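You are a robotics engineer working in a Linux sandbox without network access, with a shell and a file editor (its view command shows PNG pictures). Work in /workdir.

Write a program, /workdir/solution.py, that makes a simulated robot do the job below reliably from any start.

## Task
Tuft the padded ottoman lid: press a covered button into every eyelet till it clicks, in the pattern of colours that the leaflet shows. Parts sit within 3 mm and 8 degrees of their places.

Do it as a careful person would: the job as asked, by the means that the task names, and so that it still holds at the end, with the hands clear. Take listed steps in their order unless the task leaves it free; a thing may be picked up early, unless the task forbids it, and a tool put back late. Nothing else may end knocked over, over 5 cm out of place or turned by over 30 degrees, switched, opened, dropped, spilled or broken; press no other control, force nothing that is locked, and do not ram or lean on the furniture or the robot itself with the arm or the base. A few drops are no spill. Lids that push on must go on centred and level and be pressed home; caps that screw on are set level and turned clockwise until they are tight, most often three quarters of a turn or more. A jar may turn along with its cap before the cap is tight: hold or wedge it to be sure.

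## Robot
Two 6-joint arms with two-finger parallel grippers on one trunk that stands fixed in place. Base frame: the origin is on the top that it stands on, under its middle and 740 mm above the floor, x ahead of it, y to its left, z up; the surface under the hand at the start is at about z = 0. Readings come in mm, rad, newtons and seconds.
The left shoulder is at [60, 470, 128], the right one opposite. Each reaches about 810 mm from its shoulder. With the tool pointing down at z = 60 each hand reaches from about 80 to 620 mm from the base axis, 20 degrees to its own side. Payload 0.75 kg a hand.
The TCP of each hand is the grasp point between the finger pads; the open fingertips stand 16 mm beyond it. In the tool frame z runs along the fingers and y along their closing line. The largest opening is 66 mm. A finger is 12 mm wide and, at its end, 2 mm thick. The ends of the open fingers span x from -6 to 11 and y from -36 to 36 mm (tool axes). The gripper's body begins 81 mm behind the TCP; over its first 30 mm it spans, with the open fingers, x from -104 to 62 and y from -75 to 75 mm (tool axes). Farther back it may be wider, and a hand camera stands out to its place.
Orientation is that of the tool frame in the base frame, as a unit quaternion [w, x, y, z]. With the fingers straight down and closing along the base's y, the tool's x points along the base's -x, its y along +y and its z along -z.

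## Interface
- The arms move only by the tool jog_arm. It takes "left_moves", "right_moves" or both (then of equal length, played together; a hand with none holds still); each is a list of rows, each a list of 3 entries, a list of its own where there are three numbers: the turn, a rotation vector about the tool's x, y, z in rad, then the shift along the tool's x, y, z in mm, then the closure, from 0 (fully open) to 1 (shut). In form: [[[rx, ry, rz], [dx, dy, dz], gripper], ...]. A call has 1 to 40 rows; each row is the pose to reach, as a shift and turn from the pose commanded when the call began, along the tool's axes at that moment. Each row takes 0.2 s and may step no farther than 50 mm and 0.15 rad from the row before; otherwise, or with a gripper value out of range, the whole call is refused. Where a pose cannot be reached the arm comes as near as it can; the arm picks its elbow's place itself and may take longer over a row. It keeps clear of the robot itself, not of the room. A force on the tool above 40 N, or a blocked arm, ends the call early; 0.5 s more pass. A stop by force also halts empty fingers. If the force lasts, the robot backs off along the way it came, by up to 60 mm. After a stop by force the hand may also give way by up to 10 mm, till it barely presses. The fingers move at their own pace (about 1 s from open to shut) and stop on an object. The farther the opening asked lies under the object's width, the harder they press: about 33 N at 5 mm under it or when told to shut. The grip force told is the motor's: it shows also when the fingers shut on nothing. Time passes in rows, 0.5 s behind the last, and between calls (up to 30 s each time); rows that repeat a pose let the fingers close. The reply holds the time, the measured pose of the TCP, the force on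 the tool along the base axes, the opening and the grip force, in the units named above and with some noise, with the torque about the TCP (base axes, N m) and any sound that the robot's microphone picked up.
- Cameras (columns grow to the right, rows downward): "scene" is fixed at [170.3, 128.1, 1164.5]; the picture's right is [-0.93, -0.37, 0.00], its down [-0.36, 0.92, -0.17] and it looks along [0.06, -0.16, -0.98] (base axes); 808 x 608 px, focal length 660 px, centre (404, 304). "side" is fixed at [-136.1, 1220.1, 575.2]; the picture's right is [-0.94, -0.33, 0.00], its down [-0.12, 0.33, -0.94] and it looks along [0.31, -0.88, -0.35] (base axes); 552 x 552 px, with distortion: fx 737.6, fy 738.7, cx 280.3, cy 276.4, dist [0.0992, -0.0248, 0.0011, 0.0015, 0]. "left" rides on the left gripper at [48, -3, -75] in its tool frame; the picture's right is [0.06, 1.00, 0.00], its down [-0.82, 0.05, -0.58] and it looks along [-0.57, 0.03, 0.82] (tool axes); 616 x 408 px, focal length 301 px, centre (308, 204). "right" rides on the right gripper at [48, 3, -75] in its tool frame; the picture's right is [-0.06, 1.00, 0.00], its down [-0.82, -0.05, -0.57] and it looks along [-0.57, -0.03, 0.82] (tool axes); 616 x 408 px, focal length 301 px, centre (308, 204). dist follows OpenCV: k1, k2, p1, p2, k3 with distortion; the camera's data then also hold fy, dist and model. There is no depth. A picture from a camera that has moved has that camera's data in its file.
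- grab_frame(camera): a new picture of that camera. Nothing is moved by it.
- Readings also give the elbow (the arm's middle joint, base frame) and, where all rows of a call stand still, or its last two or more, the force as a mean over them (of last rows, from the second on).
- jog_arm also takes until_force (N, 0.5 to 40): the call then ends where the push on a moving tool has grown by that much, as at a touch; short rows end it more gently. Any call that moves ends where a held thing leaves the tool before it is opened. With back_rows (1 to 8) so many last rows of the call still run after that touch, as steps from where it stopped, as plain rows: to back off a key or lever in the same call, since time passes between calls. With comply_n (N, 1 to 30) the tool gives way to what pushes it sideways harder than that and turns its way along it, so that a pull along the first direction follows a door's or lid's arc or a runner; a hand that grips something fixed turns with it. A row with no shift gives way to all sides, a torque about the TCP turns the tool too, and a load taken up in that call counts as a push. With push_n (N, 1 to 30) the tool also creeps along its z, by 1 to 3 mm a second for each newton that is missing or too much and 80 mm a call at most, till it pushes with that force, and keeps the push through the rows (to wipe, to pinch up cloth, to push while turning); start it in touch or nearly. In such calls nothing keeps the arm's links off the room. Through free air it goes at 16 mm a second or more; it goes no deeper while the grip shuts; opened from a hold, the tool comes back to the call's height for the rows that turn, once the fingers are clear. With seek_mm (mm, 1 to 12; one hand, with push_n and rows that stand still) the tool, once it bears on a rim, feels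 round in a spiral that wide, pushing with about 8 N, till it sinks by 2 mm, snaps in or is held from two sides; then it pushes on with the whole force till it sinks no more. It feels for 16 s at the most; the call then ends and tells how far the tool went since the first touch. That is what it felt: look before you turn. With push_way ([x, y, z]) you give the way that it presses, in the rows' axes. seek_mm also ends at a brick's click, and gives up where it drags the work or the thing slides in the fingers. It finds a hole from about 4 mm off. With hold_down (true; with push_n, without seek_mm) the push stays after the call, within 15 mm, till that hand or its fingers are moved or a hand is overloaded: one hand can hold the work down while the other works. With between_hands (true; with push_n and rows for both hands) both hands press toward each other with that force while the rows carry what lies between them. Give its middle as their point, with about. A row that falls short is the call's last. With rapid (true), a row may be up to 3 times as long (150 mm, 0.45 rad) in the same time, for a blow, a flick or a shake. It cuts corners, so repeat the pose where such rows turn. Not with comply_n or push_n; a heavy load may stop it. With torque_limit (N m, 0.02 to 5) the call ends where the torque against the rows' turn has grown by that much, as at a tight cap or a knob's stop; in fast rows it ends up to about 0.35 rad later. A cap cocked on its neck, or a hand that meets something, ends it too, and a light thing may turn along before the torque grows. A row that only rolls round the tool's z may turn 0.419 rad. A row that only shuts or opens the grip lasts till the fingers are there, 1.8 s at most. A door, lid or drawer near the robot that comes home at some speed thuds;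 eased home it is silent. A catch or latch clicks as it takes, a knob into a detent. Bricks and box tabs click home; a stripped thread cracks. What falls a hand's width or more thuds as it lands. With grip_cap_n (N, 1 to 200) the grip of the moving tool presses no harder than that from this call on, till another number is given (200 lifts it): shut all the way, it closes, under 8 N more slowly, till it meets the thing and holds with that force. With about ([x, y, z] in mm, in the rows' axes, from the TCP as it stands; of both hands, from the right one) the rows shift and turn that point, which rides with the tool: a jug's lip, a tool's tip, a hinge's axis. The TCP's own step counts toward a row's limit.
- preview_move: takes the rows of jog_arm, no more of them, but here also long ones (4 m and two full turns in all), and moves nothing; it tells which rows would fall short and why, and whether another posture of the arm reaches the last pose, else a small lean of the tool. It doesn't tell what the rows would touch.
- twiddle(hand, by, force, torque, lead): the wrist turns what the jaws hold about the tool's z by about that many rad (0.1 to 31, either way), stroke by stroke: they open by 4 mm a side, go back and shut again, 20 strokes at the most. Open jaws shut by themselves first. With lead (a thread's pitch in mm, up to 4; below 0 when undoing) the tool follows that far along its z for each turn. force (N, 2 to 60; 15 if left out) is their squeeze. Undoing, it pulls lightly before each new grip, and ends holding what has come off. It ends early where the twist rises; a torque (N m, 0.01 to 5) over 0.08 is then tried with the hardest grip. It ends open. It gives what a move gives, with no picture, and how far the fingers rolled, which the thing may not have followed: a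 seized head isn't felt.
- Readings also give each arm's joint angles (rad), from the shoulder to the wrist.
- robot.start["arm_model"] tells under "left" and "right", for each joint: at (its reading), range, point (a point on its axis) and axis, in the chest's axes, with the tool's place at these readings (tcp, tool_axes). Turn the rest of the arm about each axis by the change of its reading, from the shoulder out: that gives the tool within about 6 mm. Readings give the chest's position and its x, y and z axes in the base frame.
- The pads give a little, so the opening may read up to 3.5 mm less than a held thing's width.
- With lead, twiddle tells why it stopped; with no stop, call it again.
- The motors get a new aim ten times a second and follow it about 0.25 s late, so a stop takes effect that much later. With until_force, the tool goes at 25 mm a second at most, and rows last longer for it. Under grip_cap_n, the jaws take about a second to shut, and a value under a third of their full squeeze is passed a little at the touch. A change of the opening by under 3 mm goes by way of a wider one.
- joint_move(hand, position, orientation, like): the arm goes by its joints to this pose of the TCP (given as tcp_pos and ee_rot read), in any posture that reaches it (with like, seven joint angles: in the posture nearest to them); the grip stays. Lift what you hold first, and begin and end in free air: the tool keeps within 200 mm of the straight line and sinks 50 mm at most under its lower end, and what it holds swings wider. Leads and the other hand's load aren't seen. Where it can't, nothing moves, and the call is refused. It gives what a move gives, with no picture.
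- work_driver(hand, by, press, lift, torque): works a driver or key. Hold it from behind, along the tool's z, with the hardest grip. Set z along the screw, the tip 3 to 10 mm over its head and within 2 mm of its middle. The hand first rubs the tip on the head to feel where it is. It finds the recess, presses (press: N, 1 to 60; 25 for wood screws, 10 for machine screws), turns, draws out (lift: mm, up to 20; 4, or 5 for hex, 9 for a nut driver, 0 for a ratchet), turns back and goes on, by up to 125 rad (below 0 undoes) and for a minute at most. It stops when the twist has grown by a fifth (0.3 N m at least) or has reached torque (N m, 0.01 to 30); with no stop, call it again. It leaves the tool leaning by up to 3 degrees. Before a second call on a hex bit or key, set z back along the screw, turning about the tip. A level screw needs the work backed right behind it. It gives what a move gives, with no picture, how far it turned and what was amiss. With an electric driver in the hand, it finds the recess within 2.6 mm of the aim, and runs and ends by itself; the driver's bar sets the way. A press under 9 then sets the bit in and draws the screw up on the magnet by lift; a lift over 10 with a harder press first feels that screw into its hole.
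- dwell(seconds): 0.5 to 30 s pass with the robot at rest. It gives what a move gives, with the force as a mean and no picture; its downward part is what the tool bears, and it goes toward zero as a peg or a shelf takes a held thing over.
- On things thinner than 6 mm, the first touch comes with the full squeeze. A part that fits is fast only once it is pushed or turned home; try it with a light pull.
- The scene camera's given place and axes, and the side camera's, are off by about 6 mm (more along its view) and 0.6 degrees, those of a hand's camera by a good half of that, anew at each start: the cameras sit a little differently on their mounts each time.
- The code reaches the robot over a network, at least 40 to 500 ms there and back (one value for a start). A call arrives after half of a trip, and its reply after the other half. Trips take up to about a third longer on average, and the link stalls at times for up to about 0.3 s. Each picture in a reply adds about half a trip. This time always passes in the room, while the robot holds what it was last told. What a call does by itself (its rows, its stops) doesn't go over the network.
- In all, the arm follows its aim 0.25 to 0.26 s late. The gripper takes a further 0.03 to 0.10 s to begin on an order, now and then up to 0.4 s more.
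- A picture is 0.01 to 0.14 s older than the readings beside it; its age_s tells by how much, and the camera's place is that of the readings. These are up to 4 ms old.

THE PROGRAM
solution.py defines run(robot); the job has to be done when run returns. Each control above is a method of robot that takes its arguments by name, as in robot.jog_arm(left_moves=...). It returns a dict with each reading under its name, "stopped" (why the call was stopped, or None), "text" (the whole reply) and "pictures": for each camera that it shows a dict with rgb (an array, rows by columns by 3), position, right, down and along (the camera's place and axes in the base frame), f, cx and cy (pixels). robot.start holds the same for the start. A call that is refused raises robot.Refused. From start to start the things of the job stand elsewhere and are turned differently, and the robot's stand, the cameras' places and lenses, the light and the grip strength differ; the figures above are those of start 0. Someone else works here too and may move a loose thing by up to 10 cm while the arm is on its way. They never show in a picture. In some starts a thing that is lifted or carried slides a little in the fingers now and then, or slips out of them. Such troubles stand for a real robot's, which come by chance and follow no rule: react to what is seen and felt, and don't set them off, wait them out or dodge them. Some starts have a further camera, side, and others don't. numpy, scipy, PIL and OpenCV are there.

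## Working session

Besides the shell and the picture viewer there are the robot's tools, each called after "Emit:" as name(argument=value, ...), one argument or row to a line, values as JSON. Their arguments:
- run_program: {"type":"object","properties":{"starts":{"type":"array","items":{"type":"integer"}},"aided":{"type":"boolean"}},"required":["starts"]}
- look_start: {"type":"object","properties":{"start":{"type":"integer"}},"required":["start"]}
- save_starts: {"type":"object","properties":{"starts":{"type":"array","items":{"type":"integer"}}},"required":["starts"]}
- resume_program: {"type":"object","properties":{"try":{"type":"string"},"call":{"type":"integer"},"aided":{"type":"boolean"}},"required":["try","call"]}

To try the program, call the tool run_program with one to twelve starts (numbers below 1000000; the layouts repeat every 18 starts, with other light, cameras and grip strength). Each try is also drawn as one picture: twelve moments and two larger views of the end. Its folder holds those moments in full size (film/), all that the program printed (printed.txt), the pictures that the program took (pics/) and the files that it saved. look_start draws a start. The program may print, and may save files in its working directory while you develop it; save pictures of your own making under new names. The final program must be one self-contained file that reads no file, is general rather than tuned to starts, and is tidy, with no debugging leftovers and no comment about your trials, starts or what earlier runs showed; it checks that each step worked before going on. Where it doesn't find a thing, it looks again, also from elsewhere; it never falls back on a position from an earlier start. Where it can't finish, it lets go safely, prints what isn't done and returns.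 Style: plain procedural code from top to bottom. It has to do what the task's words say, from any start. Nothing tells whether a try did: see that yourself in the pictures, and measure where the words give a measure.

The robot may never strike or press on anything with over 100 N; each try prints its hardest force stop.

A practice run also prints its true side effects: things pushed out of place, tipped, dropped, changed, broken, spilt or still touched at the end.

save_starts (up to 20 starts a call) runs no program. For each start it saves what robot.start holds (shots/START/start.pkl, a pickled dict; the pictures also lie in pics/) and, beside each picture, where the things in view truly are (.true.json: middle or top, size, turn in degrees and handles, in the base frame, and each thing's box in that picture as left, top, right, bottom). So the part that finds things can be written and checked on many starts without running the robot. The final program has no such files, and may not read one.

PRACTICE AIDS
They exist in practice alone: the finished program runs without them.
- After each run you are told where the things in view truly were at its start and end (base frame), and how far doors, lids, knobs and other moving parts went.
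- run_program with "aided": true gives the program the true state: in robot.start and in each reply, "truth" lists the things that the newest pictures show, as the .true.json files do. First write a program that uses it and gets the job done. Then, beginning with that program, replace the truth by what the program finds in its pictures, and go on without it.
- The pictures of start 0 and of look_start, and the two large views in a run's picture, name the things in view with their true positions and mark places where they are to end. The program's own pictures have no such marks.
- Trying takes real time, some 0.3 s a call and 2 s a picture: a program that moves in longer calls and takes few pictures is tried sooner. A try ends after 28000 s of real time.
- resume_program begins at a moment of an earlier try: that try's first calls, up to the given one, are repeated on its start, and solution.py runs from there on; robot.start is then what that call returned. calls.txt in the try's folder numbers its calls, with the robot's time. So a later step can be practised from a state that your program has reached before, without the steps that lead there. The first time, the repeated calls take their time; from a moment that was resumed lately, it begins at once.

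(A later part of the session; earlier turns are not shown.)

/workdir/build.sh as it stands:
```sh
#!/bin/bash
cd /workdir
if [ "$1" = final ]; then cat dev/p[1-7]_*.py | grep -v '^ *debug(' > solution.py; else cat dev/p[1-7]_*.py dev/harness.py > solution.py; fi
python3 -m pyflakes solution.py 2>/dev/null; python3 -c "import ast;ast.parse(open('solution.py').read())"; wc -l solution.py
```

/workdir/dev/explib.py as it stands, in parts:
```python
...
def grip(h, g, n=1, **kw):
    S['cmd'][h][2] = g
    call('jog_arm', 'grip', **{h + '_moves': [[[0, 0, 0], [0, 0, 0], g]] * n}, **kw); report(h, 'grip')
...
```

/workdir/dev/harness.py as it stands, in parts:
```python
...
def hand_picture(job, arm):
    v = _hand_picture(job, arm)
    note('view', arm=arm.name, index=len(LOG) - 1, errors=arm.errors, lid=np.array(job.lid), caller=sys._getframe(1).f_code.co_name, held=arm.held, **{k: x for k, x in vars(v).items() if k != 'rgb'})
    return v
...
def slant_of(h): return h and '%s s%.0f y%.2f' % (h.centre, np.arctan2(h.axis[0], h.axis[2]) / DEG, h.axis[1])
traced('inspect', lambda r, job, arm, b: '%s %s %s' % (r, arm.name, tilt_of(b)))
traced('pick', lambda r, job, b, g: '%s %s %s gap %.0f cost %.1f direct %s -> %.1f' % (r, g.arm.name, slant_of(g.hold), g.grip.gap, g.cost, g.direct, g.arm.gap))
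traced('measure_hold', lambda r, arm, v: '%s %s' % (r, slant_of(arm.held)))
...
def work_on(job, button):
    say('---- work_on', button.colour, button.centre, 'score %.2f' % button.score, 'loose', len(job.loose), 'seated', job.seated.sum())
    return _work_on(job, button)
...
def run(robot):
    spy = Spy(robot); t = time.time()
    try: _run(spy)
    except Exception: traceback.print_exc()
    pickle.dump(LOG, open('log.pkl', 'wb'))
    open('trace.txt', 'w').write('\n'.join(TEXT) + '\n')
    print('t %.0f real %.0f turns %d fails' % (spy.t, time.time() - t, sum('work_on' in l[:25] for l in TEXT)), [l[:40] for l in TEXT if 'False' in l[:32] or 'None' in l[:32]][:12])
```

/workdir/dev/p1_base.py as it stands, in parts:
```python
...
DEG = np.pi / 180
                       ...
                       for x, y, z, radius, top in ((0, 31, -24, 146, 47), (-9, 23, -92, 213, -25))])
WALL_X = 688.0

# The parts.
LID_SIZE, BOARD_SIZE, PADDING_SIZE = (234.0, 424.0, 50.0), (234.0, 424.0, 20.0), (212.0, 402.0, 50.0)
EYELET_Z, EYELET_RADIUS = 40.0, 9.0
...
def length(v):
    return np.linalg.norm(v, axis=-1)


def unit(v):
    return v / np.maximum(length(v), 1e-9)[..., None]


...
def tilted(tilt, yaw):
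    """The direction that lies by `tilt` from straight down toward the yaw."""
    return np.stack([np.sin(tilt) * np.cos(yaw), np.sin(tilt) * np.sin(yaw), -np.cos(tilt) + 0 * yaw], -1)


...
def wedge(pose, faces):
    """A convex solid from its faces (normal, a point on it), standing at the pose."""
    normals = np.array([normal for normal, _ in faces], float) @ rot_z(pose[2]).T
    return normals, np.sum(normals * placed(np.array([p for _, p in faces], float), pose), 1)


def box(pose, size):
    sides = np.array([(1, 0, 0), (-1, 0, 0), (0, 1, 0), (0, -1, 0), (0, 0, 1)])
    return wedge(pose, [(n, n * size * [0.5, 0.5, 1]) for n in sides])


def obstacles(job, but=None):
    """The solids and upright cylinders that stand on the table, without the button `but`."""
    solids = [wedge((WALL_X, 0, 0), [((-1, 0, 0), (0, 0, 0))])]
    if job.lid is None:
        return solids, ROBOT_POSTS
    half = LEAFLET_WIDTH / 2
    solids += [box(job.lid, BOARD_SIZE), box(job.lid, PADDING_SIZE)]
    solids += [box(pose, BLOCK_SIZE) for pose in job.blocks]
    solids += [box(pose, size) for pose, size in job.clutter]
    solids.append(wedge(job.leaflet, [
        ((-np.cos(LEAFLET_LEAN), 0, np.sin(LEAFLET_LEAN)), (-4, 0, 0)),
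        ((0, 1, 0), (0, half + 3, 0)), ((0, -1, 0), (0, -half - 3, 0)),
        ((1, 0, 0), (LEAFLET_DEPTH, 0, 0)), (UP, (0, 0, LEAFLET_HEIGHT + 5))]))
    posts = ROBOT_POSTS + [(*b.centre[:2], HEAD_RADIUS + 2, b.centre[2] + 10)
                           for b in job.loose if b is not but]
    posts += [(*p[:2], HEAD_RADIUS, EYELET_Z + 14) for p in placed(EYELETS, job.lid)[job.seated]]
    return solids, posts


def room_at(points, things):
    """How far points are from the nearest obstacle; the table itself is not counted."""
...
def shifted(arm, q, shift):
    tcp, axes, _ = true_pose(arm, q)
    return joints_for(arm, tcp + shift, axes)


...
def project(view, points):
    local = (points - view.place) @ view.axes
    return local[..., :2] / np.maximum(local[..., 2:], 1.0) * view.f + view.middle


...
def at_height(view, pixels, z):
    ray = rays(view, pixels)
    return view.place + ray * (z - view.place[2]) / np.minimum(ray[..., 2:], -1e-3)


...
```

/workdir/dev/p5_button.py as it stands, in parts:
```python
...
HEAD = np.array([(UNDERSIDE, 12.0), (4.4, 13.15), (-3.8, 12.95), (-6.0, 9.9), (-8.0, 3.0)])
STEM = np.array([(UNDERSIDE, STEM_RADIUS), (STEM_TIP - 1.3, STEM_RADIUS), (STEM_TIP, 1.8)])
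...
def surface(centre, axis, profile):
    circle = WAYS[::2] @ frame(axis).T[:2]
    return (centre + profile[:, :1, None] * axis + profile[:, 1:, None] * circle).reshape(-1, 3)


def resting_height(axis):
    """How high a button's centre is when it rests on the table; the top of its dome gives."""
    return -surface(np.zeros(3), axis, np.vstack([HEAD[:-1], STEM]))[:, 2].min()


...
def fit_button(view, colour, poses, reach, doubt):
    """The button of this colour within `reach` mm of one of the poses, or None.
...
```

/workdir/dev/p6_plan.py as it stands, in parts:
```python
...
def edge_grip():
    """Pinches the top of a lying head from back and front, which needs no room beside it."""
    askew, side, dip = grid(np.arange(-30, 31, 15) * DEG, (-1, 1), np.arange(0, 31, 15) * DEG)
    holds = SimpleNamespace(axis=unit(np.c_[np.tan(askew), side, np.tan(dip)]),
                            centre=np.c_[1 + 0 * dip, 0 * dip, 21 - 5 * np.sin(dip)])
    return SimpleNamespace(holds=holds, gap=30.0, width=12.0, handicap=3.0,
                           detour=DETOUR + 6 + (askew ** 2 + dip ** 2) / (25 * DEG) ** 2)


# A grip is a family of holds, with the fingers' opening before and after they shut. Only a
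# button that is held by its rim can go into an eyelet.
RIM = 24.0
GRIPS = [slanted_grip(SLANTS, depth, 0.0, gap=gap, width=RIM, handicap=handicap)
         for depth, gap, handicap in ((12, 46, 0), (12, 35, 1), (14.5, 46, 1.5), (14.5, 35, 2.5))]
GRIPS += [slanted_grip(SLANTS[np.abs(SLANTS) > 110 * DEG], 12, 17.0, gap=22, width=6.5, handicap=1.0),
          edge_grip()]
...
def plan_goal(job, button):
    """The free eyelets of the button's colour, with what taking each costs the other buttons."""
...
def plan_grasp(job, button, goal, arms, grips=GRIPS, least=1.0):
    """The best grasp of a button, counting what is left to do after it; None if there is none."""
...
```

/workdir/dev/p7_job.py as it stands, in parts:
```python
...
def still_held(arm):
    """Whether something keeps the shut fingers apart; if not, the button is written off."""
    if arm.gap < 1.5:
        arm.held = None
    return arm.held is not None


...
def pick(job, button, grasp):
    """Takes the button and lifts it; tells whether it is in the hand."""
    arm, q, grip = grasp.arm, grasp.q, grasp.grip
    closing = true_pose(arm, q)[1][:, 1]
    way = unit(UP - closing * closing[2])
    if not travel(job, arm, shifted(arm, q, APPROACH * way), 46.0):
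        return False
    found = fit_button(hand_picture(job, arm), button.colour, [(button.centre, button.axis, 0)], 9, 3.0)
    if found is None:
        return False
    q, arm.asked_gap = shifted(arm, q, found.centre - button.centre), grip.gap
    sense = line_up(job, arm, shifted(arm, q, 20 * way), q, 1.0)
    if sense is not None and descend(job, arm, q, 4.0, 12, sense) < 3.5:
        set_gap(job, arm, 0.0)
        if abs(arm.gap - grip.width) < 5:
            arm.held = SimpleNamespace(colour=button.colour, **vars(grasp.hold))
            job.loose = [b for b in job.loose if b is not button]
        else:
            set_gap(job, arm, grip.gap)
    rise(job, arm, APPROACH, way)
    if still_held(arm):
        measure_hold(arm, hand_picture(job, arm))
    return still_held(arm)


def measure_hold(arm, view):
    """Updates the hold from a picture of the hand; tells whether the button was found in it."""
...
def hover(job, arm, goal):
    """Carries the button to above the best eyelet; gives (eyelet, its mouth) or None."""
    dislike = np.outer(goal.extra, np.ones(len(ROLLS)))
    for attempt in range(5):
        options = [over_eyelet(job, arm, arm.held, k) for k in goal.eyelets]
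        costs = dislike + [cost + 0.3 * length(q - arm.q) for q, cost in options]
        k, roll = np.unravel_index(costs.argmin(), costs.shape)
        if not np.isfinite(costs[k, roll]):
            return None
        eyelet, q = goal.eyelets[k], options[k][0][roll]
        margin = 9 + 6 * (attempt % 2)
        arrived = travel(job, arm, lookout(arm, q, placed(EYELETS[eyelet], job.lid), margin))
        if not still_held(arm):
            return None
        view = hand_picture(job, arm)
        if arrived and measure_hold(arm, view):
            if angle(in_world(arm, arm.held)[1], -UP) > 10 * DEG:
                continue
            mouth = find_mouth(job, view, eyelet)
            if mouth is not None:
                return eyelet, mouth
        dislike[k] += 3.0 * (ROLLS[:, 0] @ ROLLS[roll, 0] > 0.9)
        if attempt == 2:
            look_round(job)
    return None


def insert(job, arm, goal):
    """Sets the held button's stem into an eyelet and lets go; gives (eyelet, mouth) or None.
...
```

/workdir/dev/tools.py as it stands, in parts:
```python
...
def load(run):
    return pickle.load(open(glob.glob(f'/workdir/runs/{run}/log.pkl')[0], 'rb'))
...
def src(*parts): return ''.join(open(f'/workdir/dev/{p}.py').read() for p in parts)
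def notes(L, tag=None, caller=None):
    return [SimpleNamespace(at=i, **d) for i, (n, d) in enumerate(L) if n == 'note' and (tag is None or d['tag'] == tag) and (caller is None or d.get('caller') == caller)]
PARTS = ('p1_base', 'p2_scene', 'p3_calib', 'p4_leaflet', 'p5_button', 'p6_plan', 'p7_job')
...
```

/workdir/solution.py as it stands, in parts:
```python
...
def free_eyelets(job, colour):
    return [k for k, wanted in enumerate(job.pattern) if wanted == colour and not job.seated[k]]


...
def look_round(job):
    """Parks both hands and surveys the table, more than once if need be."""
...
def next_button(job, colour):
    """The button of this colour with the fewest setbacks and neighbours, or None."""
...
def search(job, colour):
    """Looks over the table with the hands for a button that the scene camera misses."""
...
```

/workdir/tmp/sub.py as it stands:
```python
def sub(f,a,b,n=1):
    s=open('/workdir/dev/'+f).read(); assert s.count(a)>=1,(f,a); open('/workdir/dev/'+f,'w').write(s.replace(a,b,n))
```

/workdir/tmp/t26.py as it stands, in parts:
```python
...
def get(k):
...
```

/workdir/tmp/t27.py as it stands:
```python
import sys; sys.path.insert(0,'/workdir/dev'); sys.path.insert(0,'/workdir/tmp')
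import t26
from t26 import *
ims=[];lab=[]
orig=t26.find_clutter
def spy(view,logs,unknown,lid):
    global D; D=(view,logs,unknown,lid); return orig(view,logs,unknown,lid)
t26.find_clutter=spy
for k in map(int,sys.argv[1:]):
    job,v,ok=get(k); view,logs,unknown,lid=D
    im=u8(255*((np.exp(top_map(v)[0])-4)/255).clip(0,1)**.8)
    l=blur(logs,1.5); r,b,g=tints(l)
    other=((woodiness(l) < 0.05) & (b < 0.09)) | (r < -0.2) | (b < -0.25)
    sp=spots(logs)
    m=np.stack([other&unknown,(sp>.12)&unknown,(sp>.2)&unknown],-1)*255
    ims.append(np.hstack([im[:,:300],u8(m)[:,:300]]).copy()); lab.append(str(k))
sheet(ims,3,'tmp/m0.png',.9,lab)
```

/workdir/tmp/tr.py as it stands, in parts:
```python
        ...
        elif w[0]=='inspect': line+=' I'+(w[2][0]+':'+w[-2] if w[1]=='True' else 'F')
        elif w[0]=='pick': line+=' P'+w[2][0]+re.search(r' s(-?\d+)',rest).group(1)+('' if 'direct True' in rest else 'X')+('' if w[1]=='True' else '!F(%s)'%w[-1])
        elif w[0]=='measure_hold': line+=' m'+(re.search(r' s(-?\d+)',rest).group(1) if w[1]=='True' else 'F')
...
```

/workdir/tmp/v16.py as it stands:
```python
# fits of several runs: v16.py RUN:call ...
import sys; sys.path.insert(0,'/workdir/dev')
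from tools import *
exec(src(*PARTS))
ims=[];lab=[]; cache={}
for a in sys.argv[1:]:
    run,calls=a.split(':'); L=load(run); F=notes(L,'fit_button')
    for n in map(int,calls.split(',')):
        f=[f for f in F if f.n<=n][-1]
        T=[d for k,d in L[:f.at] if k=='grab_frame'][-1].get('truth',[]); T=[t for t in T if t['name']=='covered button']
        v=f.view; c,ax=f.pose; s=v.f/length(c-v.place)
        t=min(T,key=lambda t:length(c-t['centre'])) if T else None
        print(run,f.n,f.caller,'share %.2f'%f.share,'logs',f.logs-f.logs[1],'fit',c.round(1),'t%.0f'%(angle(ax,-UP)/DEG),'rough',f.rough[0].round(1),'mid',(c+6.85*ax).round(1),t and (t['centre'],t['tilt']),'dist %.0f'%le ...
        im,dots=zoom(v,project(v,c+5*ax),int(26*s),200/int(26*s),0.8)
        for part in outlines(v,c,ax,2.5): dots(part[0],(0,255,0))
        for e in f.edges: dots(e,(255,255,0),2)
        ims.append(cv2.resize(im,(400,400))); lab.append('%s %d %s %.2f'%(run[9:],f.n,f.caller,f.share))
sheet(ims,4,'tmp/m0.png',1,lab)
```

```bash
cd /workdir && sed -i 's/im\[:,:300\],u8(m)\[:,:300\]/im[:,:300],u8(m)[:,:300]/' tmp/t27.py && python3 tmp/t27.py 13 6 0 && python3 - <<'E'
import sys; sys.path.insert(0,'/workdir/dev'); sys.path.insert(0,'/workdir/tmp')
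from t26 import *
for k in range(18):
    job,v,ok=get(k); print(k,[(int(p[0]),int(p[1]),int(s[0]),int(s[1])) for p,s in job.clutter if s[2]<50 and abs(p[1])<680 and p[0]>100],end=' ')
E
```

```text
0 [(262, 468, 26, 28), (337, 468, 26, 28)] 1 [(256, 425, 26, 26), (290, 630, 30, 32), (330, 426, 30, 28)] 2 [(263, 484, 30, 30), (338, 484, 30, 30)] 3 [(258, 477, 30, 28), (332, 479, 30, 32)] 4 [(254, 482, 30, 28), (329, 482, 30, 28)] 5 [(256, 481, 30, 32), (332, 481, 30, 32)] 6 [(250, 488, 28, 30), (325, 488, 28, 30)] 7 [(255, 481, 28, 26), (320, 668, 30, 32), (328, 482, 30, 28)] 8 [(244, 488, 30, 30), (320, 488, 28, 30)] 9 [(213, -677, 22, 22), (250, 477, 30, 30), (256, 666, 34, 36), (324, 477, 30, 30), (412, -594, 116, 24), (560, -593, 68, 22)] 10 [(261, 491, 28, 28), (255, -674, 48, 26), (336, 492, 28, 30), (651, 675, 16, 20), (658, 597, 30, 94)] 11 [(256, 403, 28, 28), (312, 621, 28, 20), (331, 404, 30, 30)] 12 [(262, 476, 28, 30), (335, 476, 28, 30)] 13 [(151, -648, 48, 58), (242, 532, 28, 30), (235, -647, 50, 60), (316, 533, 30, 32)] 14 [(253, 422, 26, 26), (329, 422, 28, 30)] 15 [(252, 463, 28, 30), (326, 464, 30, 32)] 16 [(242, 490, 28, 30), (316, 493, 30, 32)] 17 [(274, 473, 26, 26), (349, 472, 30, 28)] 
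```

View /workdir/tmp/m0.png

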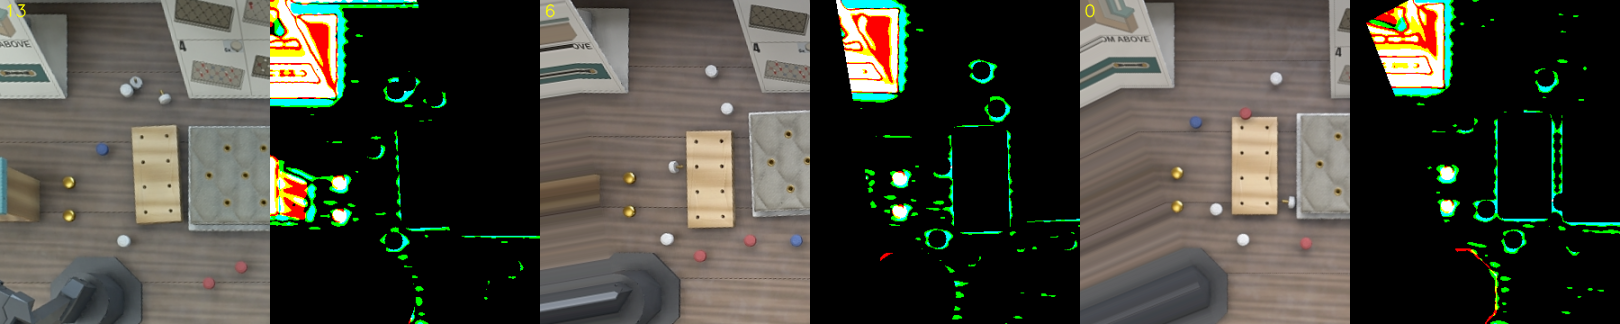

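```bash
cd /workdir && python3 - <<'E'
import sys; sys.path.insert(0,'/workdir/tmp')
from sub import sub
sub('p1_base.py','''    solids = [wedge((WALL_X, 0, 0), [((-1, 0, 0), (0, 0, 0))])]
''','''    solids = [wedge((WALL_X, 0, 0), [((-1, 0, 0), (0, 0, 0))])]
    solids += [box(pose, size) for pose, size in OUT_OF_SIGHT]
''')
sub('p1_base.py','''WALL_X = 688.0
''','''WALL_X = 688.0
# The scene camera may not show what stands far out at the sides, so the hands stay high there.
OUT_OF_SIGHT = [((430, y, 0), (520, 400, 200)) for y in (-790, 790)]
''')
E
cat > tmp/t29.py <<'E'
# planner on random poses
import sys; sys.path.insert(0,'/workdir/dev')
from tools import *
from collections import Counter
exec(src(*PARTS))
rng=np.random.default_rng(int(sys.argv[2]))
L=load(sys.argv[1]); job=notes(L,'survey')[3].job; all_loose=job.loose; C=Counter(); t0=time.time()
job.loose=[]; goal=plan_goal(job,SimpleNamespace(colour='white'))
things=obstacles(job); n=0
while n<int(sys.argv[3]):
    tilt=rng.choice([0,59,59,97,165,180]); ax=tilted(tilt*DEG,rng.uniform(0,6.3))
    c=np.array([rng.uniform(30,660),rng.uniform(-540,520),resting_height(ax)])
    P=surface(c,ax,np.vstack([HEAD,STEM])); room=room_at(P,things).min()
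    if room<0 or (room>25 and rng.random()<.9): continue
    n+=1; b=SimpleNamespace(centre=c,axis=ax,colour='white')
    for least in (1.,-3.,-8.):
        g=plan_grasp(job,b,goal,job.arms,GRIPS,least)
        if g: break
    k=g and [i for i,x in enumerate(GRIPS) if x is g.grip][0]
    C[(int(tilt),('rim','rim','rim','rim','stem','edge')[k] if g else 'NONE',least)]+=1
    if not g or least<0: print('t%d'%tilt,c[:2].round(),'yaw %.0f'%(np.arctan2(ax[1],ax[0])/DEG),'r %.0f'%min(length((c-a.shoulder)[:2]) for a in job.arms),'room %.0f'%room,least if g else 'NONE',end=' | ')
print(); print(sorted(C.items()),'%.1f s each'%((time.time()-t0)/n)); print(job.lid,job.leaflet,job.blocks)
E
export OMP_NUM_THREADS=1 OPENBLAS_NUM_THREADS=1; (python3 tmp/t29.py 013_start10 1 150 > tmp/o1.txt &  python3 tmp/t29.py 013_start2 2 150 > tmp/o2.txt; wait); cat tmp/o1.txt tmp/o2.txt
```

```text
t180 [ 164. -399.] yaw 176 r 126 room 8 -3.0 | t59 [481.  50.] yaw 48 r 595 room 0 -3.0 | t59 [ 197. -519.] yaw 151 r 145 room 21 -3.0 | t97 [ 159. -395.] yaw -22 r 124 room 6 -8.0 | t59 [499.  25.] yaw 148 r 625 room 14 -3.0 | t59 [ 177. -525.] yaw 155 r 129 room 5 NONE | t165 [163. 405.] yaw 46 r 122 room 4 -3.0 | t59 [ 33. 356.] yaw -147 r 117 room 0 NONE | t0 [628. 240.] yaw -180 r 613 room 2 -3.0 | t165 [ 184. -490.] yaw -155 r 125 room 7 -3.0 | t0 [ 650. -216.] yaw -180 r 642 room 1 -3.0 | 
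[((0, 'rim', -3.0), 2), ((0, 'rim', 1.0), 24), ((59, 'NONE', -8.0), 2), ((59, 'edge', -3.0), 1), ((59, 'edge', 1.0), 9), ((59, 'rim', -3.0), 2), ((59, 'rim', 1.0), 42), ((97, 'edge', -8.0), 1), ((97, 'edge', 1.0), 4), ((97, 'rim', 1.0), 18), ((165, 'rim', -3.0), 1), ((165, 'stem', -3.0), 1), ((165, 'stem', 1.0), 22), ((180, 'stem', -3.0), 1), ((180, 'stem', 1.0), 20)] 0.2 s each
[351.16   1.4    0.  ] [535.85  14.02  -0.02] [array([ 259.63, -340.12,   -0.46]), array([351.28, 306.45,   3.14])]
t59 [ 660. -528.] yaw -81 r 603 room 15 NONE | t97 [  66. -345.] yaw -126 r 125 room 2 -3.0 | t97 [655. 456.] yaw 21 r 595 room 12 -3.0 | t97 [ 178. -417.] yaw -26 r 129 room 12 -3.0 | t97 [ 185. -511.] yaw -63 r 132 room 15 -3.0 | 
[((0, 'rim', 1.0), 28), ((59, 'NONE', -8.0), 1), ((59, 'edge', 1.0), 13), ((59, 'rim', 1.0), 28), ((97, 'edge', -3.0), 3), ((97, 'edge', 1.0), 10), ((97, 'rim', -3.0), 1), ((97, 'rim', 1.0), 17), ((97, 'stem', 1.0), 6), ((165, 'stem', 1.0), 23), ((180, 'stem', 1.0), 20)] 0.2 s each
[346.27   1.43   0.01] [527.72   5.04   0.03] [array([ 348.78, -303.95,   -3.13]), array([386.33, 305.95,  -3.08])]
```

```bash
cd /workdir && cat > resume.py <<'E'
# builds solution.py for resume_program: resume.py RUN CALL TURNS  (CALL = a call at which both arms are parked)
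import sys,base64,subprocess; sys.path.insert(0,'/workdir/dev')
from tools import *
subprocess.run(['./build.sh'])
L=load(sys.argv[1]); s=[s for s in notes(L,'survey') if s.n<=int(sys.argv[2])][-1]; print('resume at call',s.n)
open('solution.py','a').write('''
import base64
def do_job(job):
    old = pickle.loads(base64.b64decode(%r)); robot = job.robot
    vars(job).update(vars(old)); job.robot = robot; job.hard_places = []; job.tried_grasps = []; job.empty_places = []
    for arm in job.arms: arm.parked = False
    for _ in range(%d):
        colour = next((c for c in ("red", "blue", "white") if free_eyelets(job, c)), None)
        if colour is None: break
        look_round(job); button = next_button(job, colour) or search(job, colour); work_on(job, button)
    look_round(job)
'''%(base64.b64encode(pickle.dumps(s.job)).decode(),int(sys.argv[3])))
E
python3 - <<'E'
import sys; sys.path.insert(0,'/workdir/tmp')
from sub import sub
sub('harness.py',"'%s %s %s gap %.0f cost","'%s %s %s %s gap %.0f cost")
sub('harness.py',"slant_of(g.hold), g.grip.gap","slant_of(g.hold), {24: 'rim', 6.5: 'stem', 12: 'edge'}[g.grip.width], g.grip.gap")
s=open('tmp/tr.py').read().replace("line+=' P'+w[2][0]+","line+=' P'+w[2][0]+('S' if ' stem ' in rest else 'E' if ' edge ' in rest else '')+"); open('tmp/tr.py','w').write(s)
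E
python3 resume.py 013_start10 361 6; sed -n '358,363p' runs/013_start10/calls.txt | cut -c1-120
```

```text
1751 solution.py
resume at call 361
358 764.9 s jog_arm
359 766.4 s jog_arm
360 767.2 s joint_move
361 767.4 s grab_frame
362 776.4 s jog_arm
363 776.6 s grab_frame
```

Emit:
resume_program(
  try="013_start10",
  call=361,
  aided=true,
)

```text
start 10: the program ran to its end; ended at 935 s after 74 calls; force stops 0; side effects: none; picture: runs/015_start10/film.png
truly, at the start (base frame, mm): padded ottoman lid middle [345.0, 0.0, 25.0], turned -90.0 degrees; covered button middle [176.0, 98.0, 15.0], turned 54.0 degrees; covered button middle [181.0, -52.0, 15.0], turned -52.0 degrees; covered button middle [567.0, 317.0, 15.0], turned 53.0 degrees; covered button middle [233.0, 322.0, 20.0], turned -176.0 degrees; covered button middle [458.0, -421.0, 15.0], turned -165.0 degrees; covered button middle [168.0, 188.0, 15.0], turned -132.0 degrees; covered button middle [409.0, 245.0, 10.0], turned -4.0 degrees; covered button middle [491.0, -136.0, 15.0], turned -168.0 degrees; covered button middle [104.0, -60.0, 15.0], turned -10.0 degrees; covered button middle [456.0, 391.0, 15.0], turned -42.0 degrees; covered button middle [390.0, -410.0, 15.0], turned -179.0 degrees; covered button middle [130.0, -335.0, 21.0], turned 30.0 degrees; covered button middle [361.0, 435.0, 10.0], turned -145.0 degrees; button block middle [345.0, 305.0, 11.0], turned -90.0 degrees; button block middle [252.0, -340.0, 11.0], turned -117.0 degrees
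truly, at the end (base frame, mm): padded ottoman lid middle [345.0, 0.0, 25.0], turned -90.0 degrees; covered button middle [345.0, 0.0, 39.0], turned 36.0 degrees; covered button middle [405.0, -120.0, 39.0], turned -67.0 degrees; covered button middle [345.0, 160.0, 39.0], turned 16.0 degrees; covered button middle [345.0, 80.0, 39.0], turned 159.0 degrees; covered button middle [345.0, -160.0, 39.0], turned -132.0 degrees; covered button middle [285.0, 120.0, 39.0], turned -135.0 degrees; covered button middle [405.0, 120.0, 39.0], turned -11.0 degrees; covered button middle [405.0, -40.0, 39.0], turned 166.0 degrees; covered button middle [285.0, -40.0, 39.0], turned -45.0 degrees; covered button middle [285.0, 40.0, 39.0], turned -81.0 degrees; covered button middle [405.0, 40.0, 39.0], turned -142.0 degrees; covered button middle [285.0, -120.0, 39.0], turned -66.0 degrees; covered button middle [345.0, -80.0, 39.0], turned -109.0 degrees; painted drawer middle [290.0, 700.0, 85.0], turned -90.0 degrees; corner block middle [160.0, -700.0, 18.0], turned -180.0 degrees
Done: every button has clicked into its eyelet.
t 934 real 247 turns 3 fails ['  16  801 measure_hold False [ 0.3 -2.2 ']
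```

```bash
cd /workdir && cut -c1-140 runs/015_start10/trace.txt | head -32; python3 tmp/v16.py 015_start10:$(grep measure_hold runs/015_start10/trace.txt | head -4 | awk '{printf "%s%s",s,$1; s=","}') | cut -c1-170
```

```text
   5  770 ---- work_on white [418. 244.  22.] score 1.12 loose 2 seated 11
   7  779 inspect True left white [421.  242.9  13.5] t58 y147
  10  786 line_up True [ 0.5 -0.2 -0.7]
  11  788 descend 1.0 [-0.   0.4]
  14  791 measure_hold True [ 0.3 -2.2 20.1] s-21 y-0.85
  14  791 pick True left [ 1.   0.  18.5] s25 y-0.84 edge gap 30 cost 26.7 direct False -> 11.7
  14  791 plan_lay_down True
  16  801 measure_hold False [ 0.3 -2.2 20.1] s-21 y-0.85
  17  806 descend 1.3 [ 1.  -1.2]
  24  822 ---- work_on white [ 88. 128.  22.] score 1.18 loose 2 seated 11
  26  832 inspect True right white [ 86.5 125.1  13.5] t58 y108
  32  853 line_up True [-0.3 -1.8 -0.3]
  33  855 descend -0.4 [-0.4 -0.7]
  36  858 measure_hold True [-0.1  0.1  9.6] s36 y-0.03
  36  858 pick True left [ 1.  0. 12.] s38 y0.00 rim gap 46 cost 1.3 direct True -> 24.4
  38  864 measure_hold True [-0.   0.1  9.4] s39 y-0.04
  38  864 hover 12 [1.2 0.2 0.2]
  39  866 line_up True [ 2.5 -0.4  1.7]
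  40  868 descend 1.1 [ 0.5 -0.1]
  45  875 line_up True [-2.4 -0.  -0.9]
  46  877 descend 8.2 [ 3.5 -1.8]
  47  879 press True
  50  886 ---- work_on white [238. 324.  22.] score 1.09 loose 1 seated 12
  52  895 inspect True left white [238.7 323.   25.1] t0 y-3
  55  902 line_up True [-0.1 -0.1  0.3]
  56  904 descend 0.2 [0.2 0.5]
  59  906 measure_hold True [ 0.  -0.2 11.7] s14 y0.01
  59  906 pick True left [ 1.  0. 12.] s23 y0.00 rim gap 46 cost 2.8 direct True -> 24.0
  61  910 measure_hold True [ 0.  -0.1 11.5] s13 y0.03
  61  910 hover 7 [0.5 0.2 0. ]
  63  915 line_up True [ 0.8 -0.6 -0.4]
  64  917 descend 2.3 [1.5 0. ]
015_start10 14 measure_hold share 0.48 logs [-0.04  0.    0.09] fit [416.9 244.6  53.4] t51 rough [416.9 244.8  55.2] mid [411.5 245.   49.1] ([404.0, 245.0, 54.0], 89) d
015_start10 16 measure_hold share 0.27 logs [-0.04  0.    0.1 ] fit [ 88.6 119.7  42.9] t15 rough [ 89.1 119.1  43.7] mid [ 87.  118.9  36.2] ([81.0, 124.0, 46.0], 93) di
015_start10 36 measure_hold share 0.96 logs [-0.04  0.    0.09] fit [ 88.6 125.8  50.4] t58 rough [ 87.8 125.5  48.8] mid [ 86.6 131.3  46.8] ([80.0, 132.0, 50.0], 59) di
015_start10 38 measure_hold share 0.85 logs [ 0.03  0.   -0.  ] fit [409.6 120.8  77.8] t3 rough [409.7 120.7  77.7] mid [409.2 120.9  70.9] ([402.0, 119.0, 70.0], 1) dis
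```

View /workdir/tmp/m0.png

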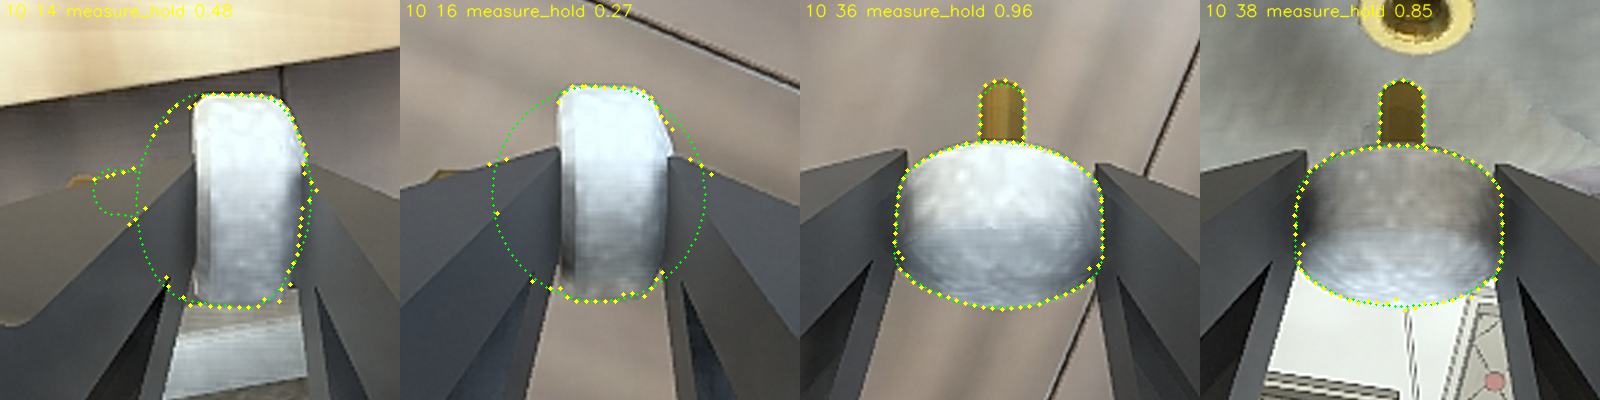

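```bash
cd /workdir && python3 - <<'E'
import sys; sys.path.insert(0,'/workdir/tmp')
from sub import sub
sub('p6_plan.py','''gap=30.0, width=12.0, handicap=3.0,''','''gap=30.0, width=EDGE, handicap=3.0,''')
sub('p6_plan.py','''# A grip is a family of holds, with the fingers' opening before and after they shut. Only a
# button that is held by its rim can go into an eyelet.
RIM = 24.0
''','''# A grip is a family of holds, with the fingers' opening before and after they shut. Only a
# button that is held by its rim can go into an eyelet.
RIM, EDGE, STALK = 24.0, 12.0, 6.0
''')
sub('p6_plan.py','width=6.5','width=STALK')
sub('harness.py','6.5:','6:')
sub('p7_job.py','''            arm.held = SimpleNamespace(colour=button.colour, **vars(grasp.hold))
''','''            arm.held = SimpleNamespace(colour=button.colour, pinched=grip.width == EDGE, **vars(grasp.hold))
            if arm.held.pinched:  # the pads square the head up
                arm.held.axis = unit(arm.held.axis * [0, 1, 0])
''')
sub('p7_job.py','''    if still_held(arm):
        measure_hold(arm, hand_picture(job, arm))
    return still_held(arm)''','''    if still_held(arm) and not arm.held.pinched:
        measure_hold(arm, hand_picture(job, arm))
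    return still_held(arm)''')
sub('p7_job.py','''    if still_held(arm):
        measure_hold(arm, hand_picture(job, arm))
        centre, axis''','''    if still_held(arm):
        if not arm.held.pinched:
            measure_hold(arm, hand_picture(job, arm))
        centre, axis''')
E
python3 resume.py 013_start1 108 4
```

```text
1754 solution.py
resume at call 108
```

Emit:
resume_program(
  try="013_start1",
  call=108,
  aided=true,
)

```text
start 1: the program ran to its end; ended at 499 s after 97 calls; force stops 0; side effects: none; picture: runs/016_start1/film.png
truly, at the start (base frame, mm): padded ottoman lid middle [332.0, -62.0, 25.0], turned -90.0 degrees; covered button middle [134.0, 299.0, 15.0], turned 30.0 degrees; covered button middle [47.0, -149.0, 15.0], turned -9.0 degrees; covered button middle [378.0, 189.0, 15.0], turned -92.0 degrees; covered button middle [210.0, 347.0, 15.0], turned 71.0 degrees; covered button middle [134.0, -299.0, 15.0], turned -104.0 degrees; covered button middle [519.0, 280.0, 15.0], turned 10.0 degrees; covered button middle [358.0, 380.0, 15.0], turned -19.0 degrees; covered button middle [154.0, -383.0, 15.0], turned 76.0 degrees; covered button middle [200.0, -463.0, 15.0], turned -73.0 degrees; covered button middle [280.0, 379.0, 15.0], turned 157.0 degrees; covered button middle [214.0, -344.0, 15.0], turned -103.0 degrees; covered button middle [355.0, -466.0, 15.0], turned -18.0 degrees; covered button middle [165.0, 223.0, 15.0], turned -3.0 degrees; button block middle [345.0, -355.0, 11.0], turned -90.0 degrees; leaflet middle [581.0, 20.0, 133.0], turned -88.0 degrees
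truly, at the end (base frame, mm): padded ottoman lid middle [332.0, -62.0, 25.0], turned -90.0 degrees; covered button middle [332.0, -62.0, 39.0], turned -164.0 degrees; covered button middle [47.0, -149.0, 15.0], turned -9.0 degrees; covered button middle [332.0, 98.0, 39.0], turned -127.0 degrees; covered button middle [210.0, 347.0, 15.0], turned 71.0 degrees; covered button middle [331.0, -222.0, 39.0], turned -157.0 degrees; covered button middle [519.0, 280.0, 15.0], turned 10.0 degrees; covered button middle [358.0, 380.0, 15.0], turned -19.0 degrees; covered button middle [154.0, -383.0, 15.0], turned 76.0 degrees; covered button middle [200.0, -463.0, 15.0], turned -73.0 degrees; covered button middle [272.0, -22.0, 39.0], turned 91.0 degrees; covered button middle [214.0, -344.0, 15.0], turned -103.0 degrees; covered button middle [355.0, -466.0, 15.0], turned -18.0 degrees; covered button middle [165.0, 223.0, 15.0], turned -3.0 degrees; painted drawer middle [293.0, 648.0, 85.0], turned -88.0 degrees; corner block middle [160.0, -750.0, 18.0], turned 180.0 degrees
Done: every button has clicked into its eyelet.
t 498 real 303 turns 4 fails ['  15  291 measure_hold False [-11.   0. ', '  17  300 measure_hold False [-11.   0. ']
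```

```bash
cd /workdir && cut -c1-140 runs/016_start1/trace.txt | head -24; python3 tmp/v16.py 016_start1:10,15,17,$(grep "measure_hold" runs/016_start1/trace.txt | sed -n 3p | awk '{print $1}') | cut -c1-170
```

```text
   5  268 ---- work_on red [ 52. 296.  22.] score 0.64 loose 11 seated 2
   8  279 inspect True left red [ 49.6 299.4   6.3] t178 y-180
  11  286 line_up True [-0.1 -1.1 -0.1]
  12  288 descend 1.7 [-0.2  2. ]
  15  291 measure_hold False [-11.   0.  24.] s135 y0.00
  15  291 pick True left [-11.   0.  24.] s135 y0.00 stem gap 22 cost 25.5 direct False -> 4.6
  15  291 plan_lay_down True
  17  300 measure_hold False [-11.   0.  24.] s135 y0.00
  18  305 descend 0.2 [0.2 0.2]
  24  320 ---- work_on red [ 96. 126.  22.] score 0.84 loose 11 seated 2
  26  330 inspect True right red [ 94.9 128.7  13.4] t100 y128
  32  352 line_up True [ 0.5 -0.6 -0.5]
  33  354 descend 0.8 [ 0.2 -0.9]
  36  357 measure_hold True [-0.3 -0.3 13.4] s72 y-0.03
  36  357 pick True left [ 1.  0. 12.] s68 y0.00 rim gap 46 cost 18.3 direct False -> 24.5
  36  357 plan_lay_down True
  38  365 measure_hold True [-0.2 -0.3 13.4] s71 y-0.04
  39  369 descend 2.1 [ 0.5 -0.6]
  45  381 ---- work_on red [128.  72.  22.] score 0.91 loose 11 seated 2
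  47  391 inspect True right red [127.   71.6  13.6] t60 y112
  53  412 line_up True [-0.1 -1.9 -0.8]
  54  414 descend -0.1 [-1.2  0.6]
  57  417 measure_hold True [-1.  -0.3 10.2] s28 y-0.04
  57  417 pick True left [ 1.  0. 12.] s30 y0.00 rim gap 46 cost 0.4 direct True -> 24.2
016_start1 10 pick share 0.90 logs [0.75 0.   0.07] fit [ 48.1 302.1  -2.9] t179 rough [ 49.  300.2   6.5] mid [ 48. 302.   4.] ([47.0, 300.0, 12.0], 180) dist 163
016_start1 15 measure_hold share 0.25 logs [0.11 0.   0.08] fit [ 46.3 304.5  38. ] t159 rough [ 45.  304.6  38.7] mid [ 45.1 306.6  44.4] ([46.0, 304.0, 55.0], 166) dist
016_start1 17 measure_hold share 0.28 logs [-0.02  0.    0.13] fit [ 93.  115.2  49.5] t30 rough [ 91.5 116.5  51.2] mid [ 90.3 117.3  43.5] ([78.0, 125.0, 49.0], 87) dis
016_start1 36 measure_hold share 0.98 logs [0.78 0.   0.09] fit [ 93.7 128.1  48.9] t105 rough [ 93.1 127.9  50.7] mid [ 89.5 133.2  50.6] ([89.0, 133.0, 55.0], 97) dist 
```

View /workdir/tmp/m0.png

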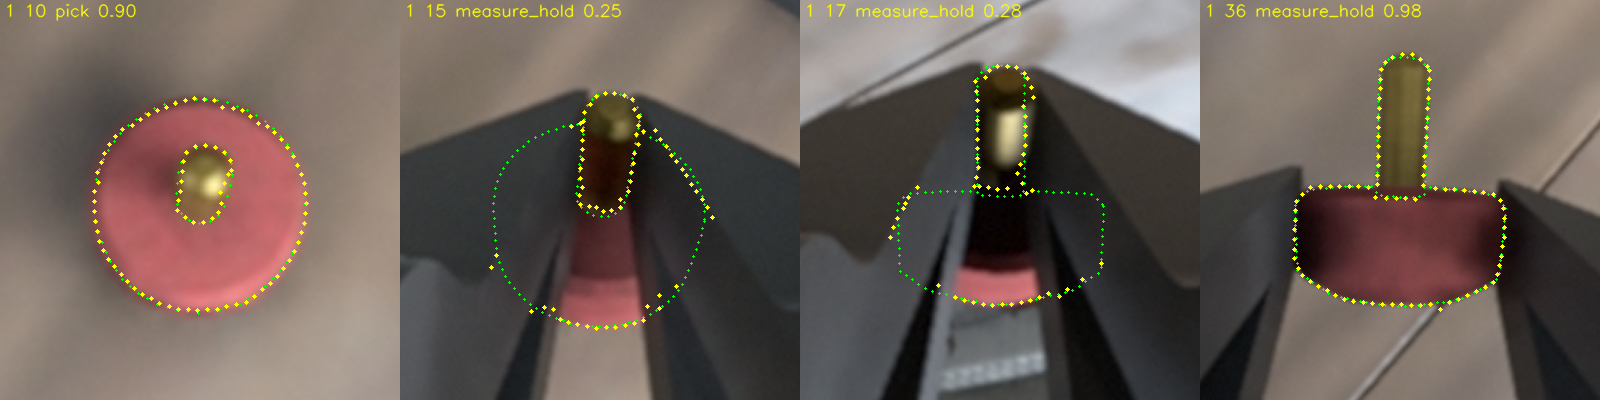

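```bash
cd /workdir && python3 - <<'E'
import sys; sys.path.insert(0,'/workdir/tmp')
from sub import sub
sub('p7_job.py','''            arm.held = SimpleNamespace(colour=button.colour, pinched=grip.width == EDGE, **vars(grasp.hold))
            if arm.held.pinched:  # the pads square the head up
''','''            arm.held = SimpleNamespace(colour=button.colour, in_view=grip.width == RIM, **vars(grasp.hold))
            if grip.width == EDGE:  # the pads square the head up
''')
sub('p7_job.py','if still_held(arm) and not arm.held.pinched:','if still_held(arm) and arm.held.in_view:')
sub('p7_job.py','if not arm.held.pinched:','if arm.held.in_view:')
sub('p7_job.py','''    found = fit_button(hand_picture(job, arm), button.colour, [(button.centre, button.axis, 0)], 9, 3.0)
    if found is None:
        return False
    q, arm.asked_gap = shifted(arm, q, found.centre - button.centre), grip.gap
''','''    view = hand_picture(job, arm)
    found = fit_button(view, button.colour, [(button.centre, button.axis, 0)], 9, 3.0)
    if found is None:
        return False
    height = np.clip(found.centre[2], button.centre[2] - 4, button.centre[2] + 4)
    q = shifted(arm, q, at_height(view, project(view, found.centre), height) - button.centre)
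    arm.asked_gap = grip.gap
''')
E
./build.sh
```

```text
1757 solution.py
```

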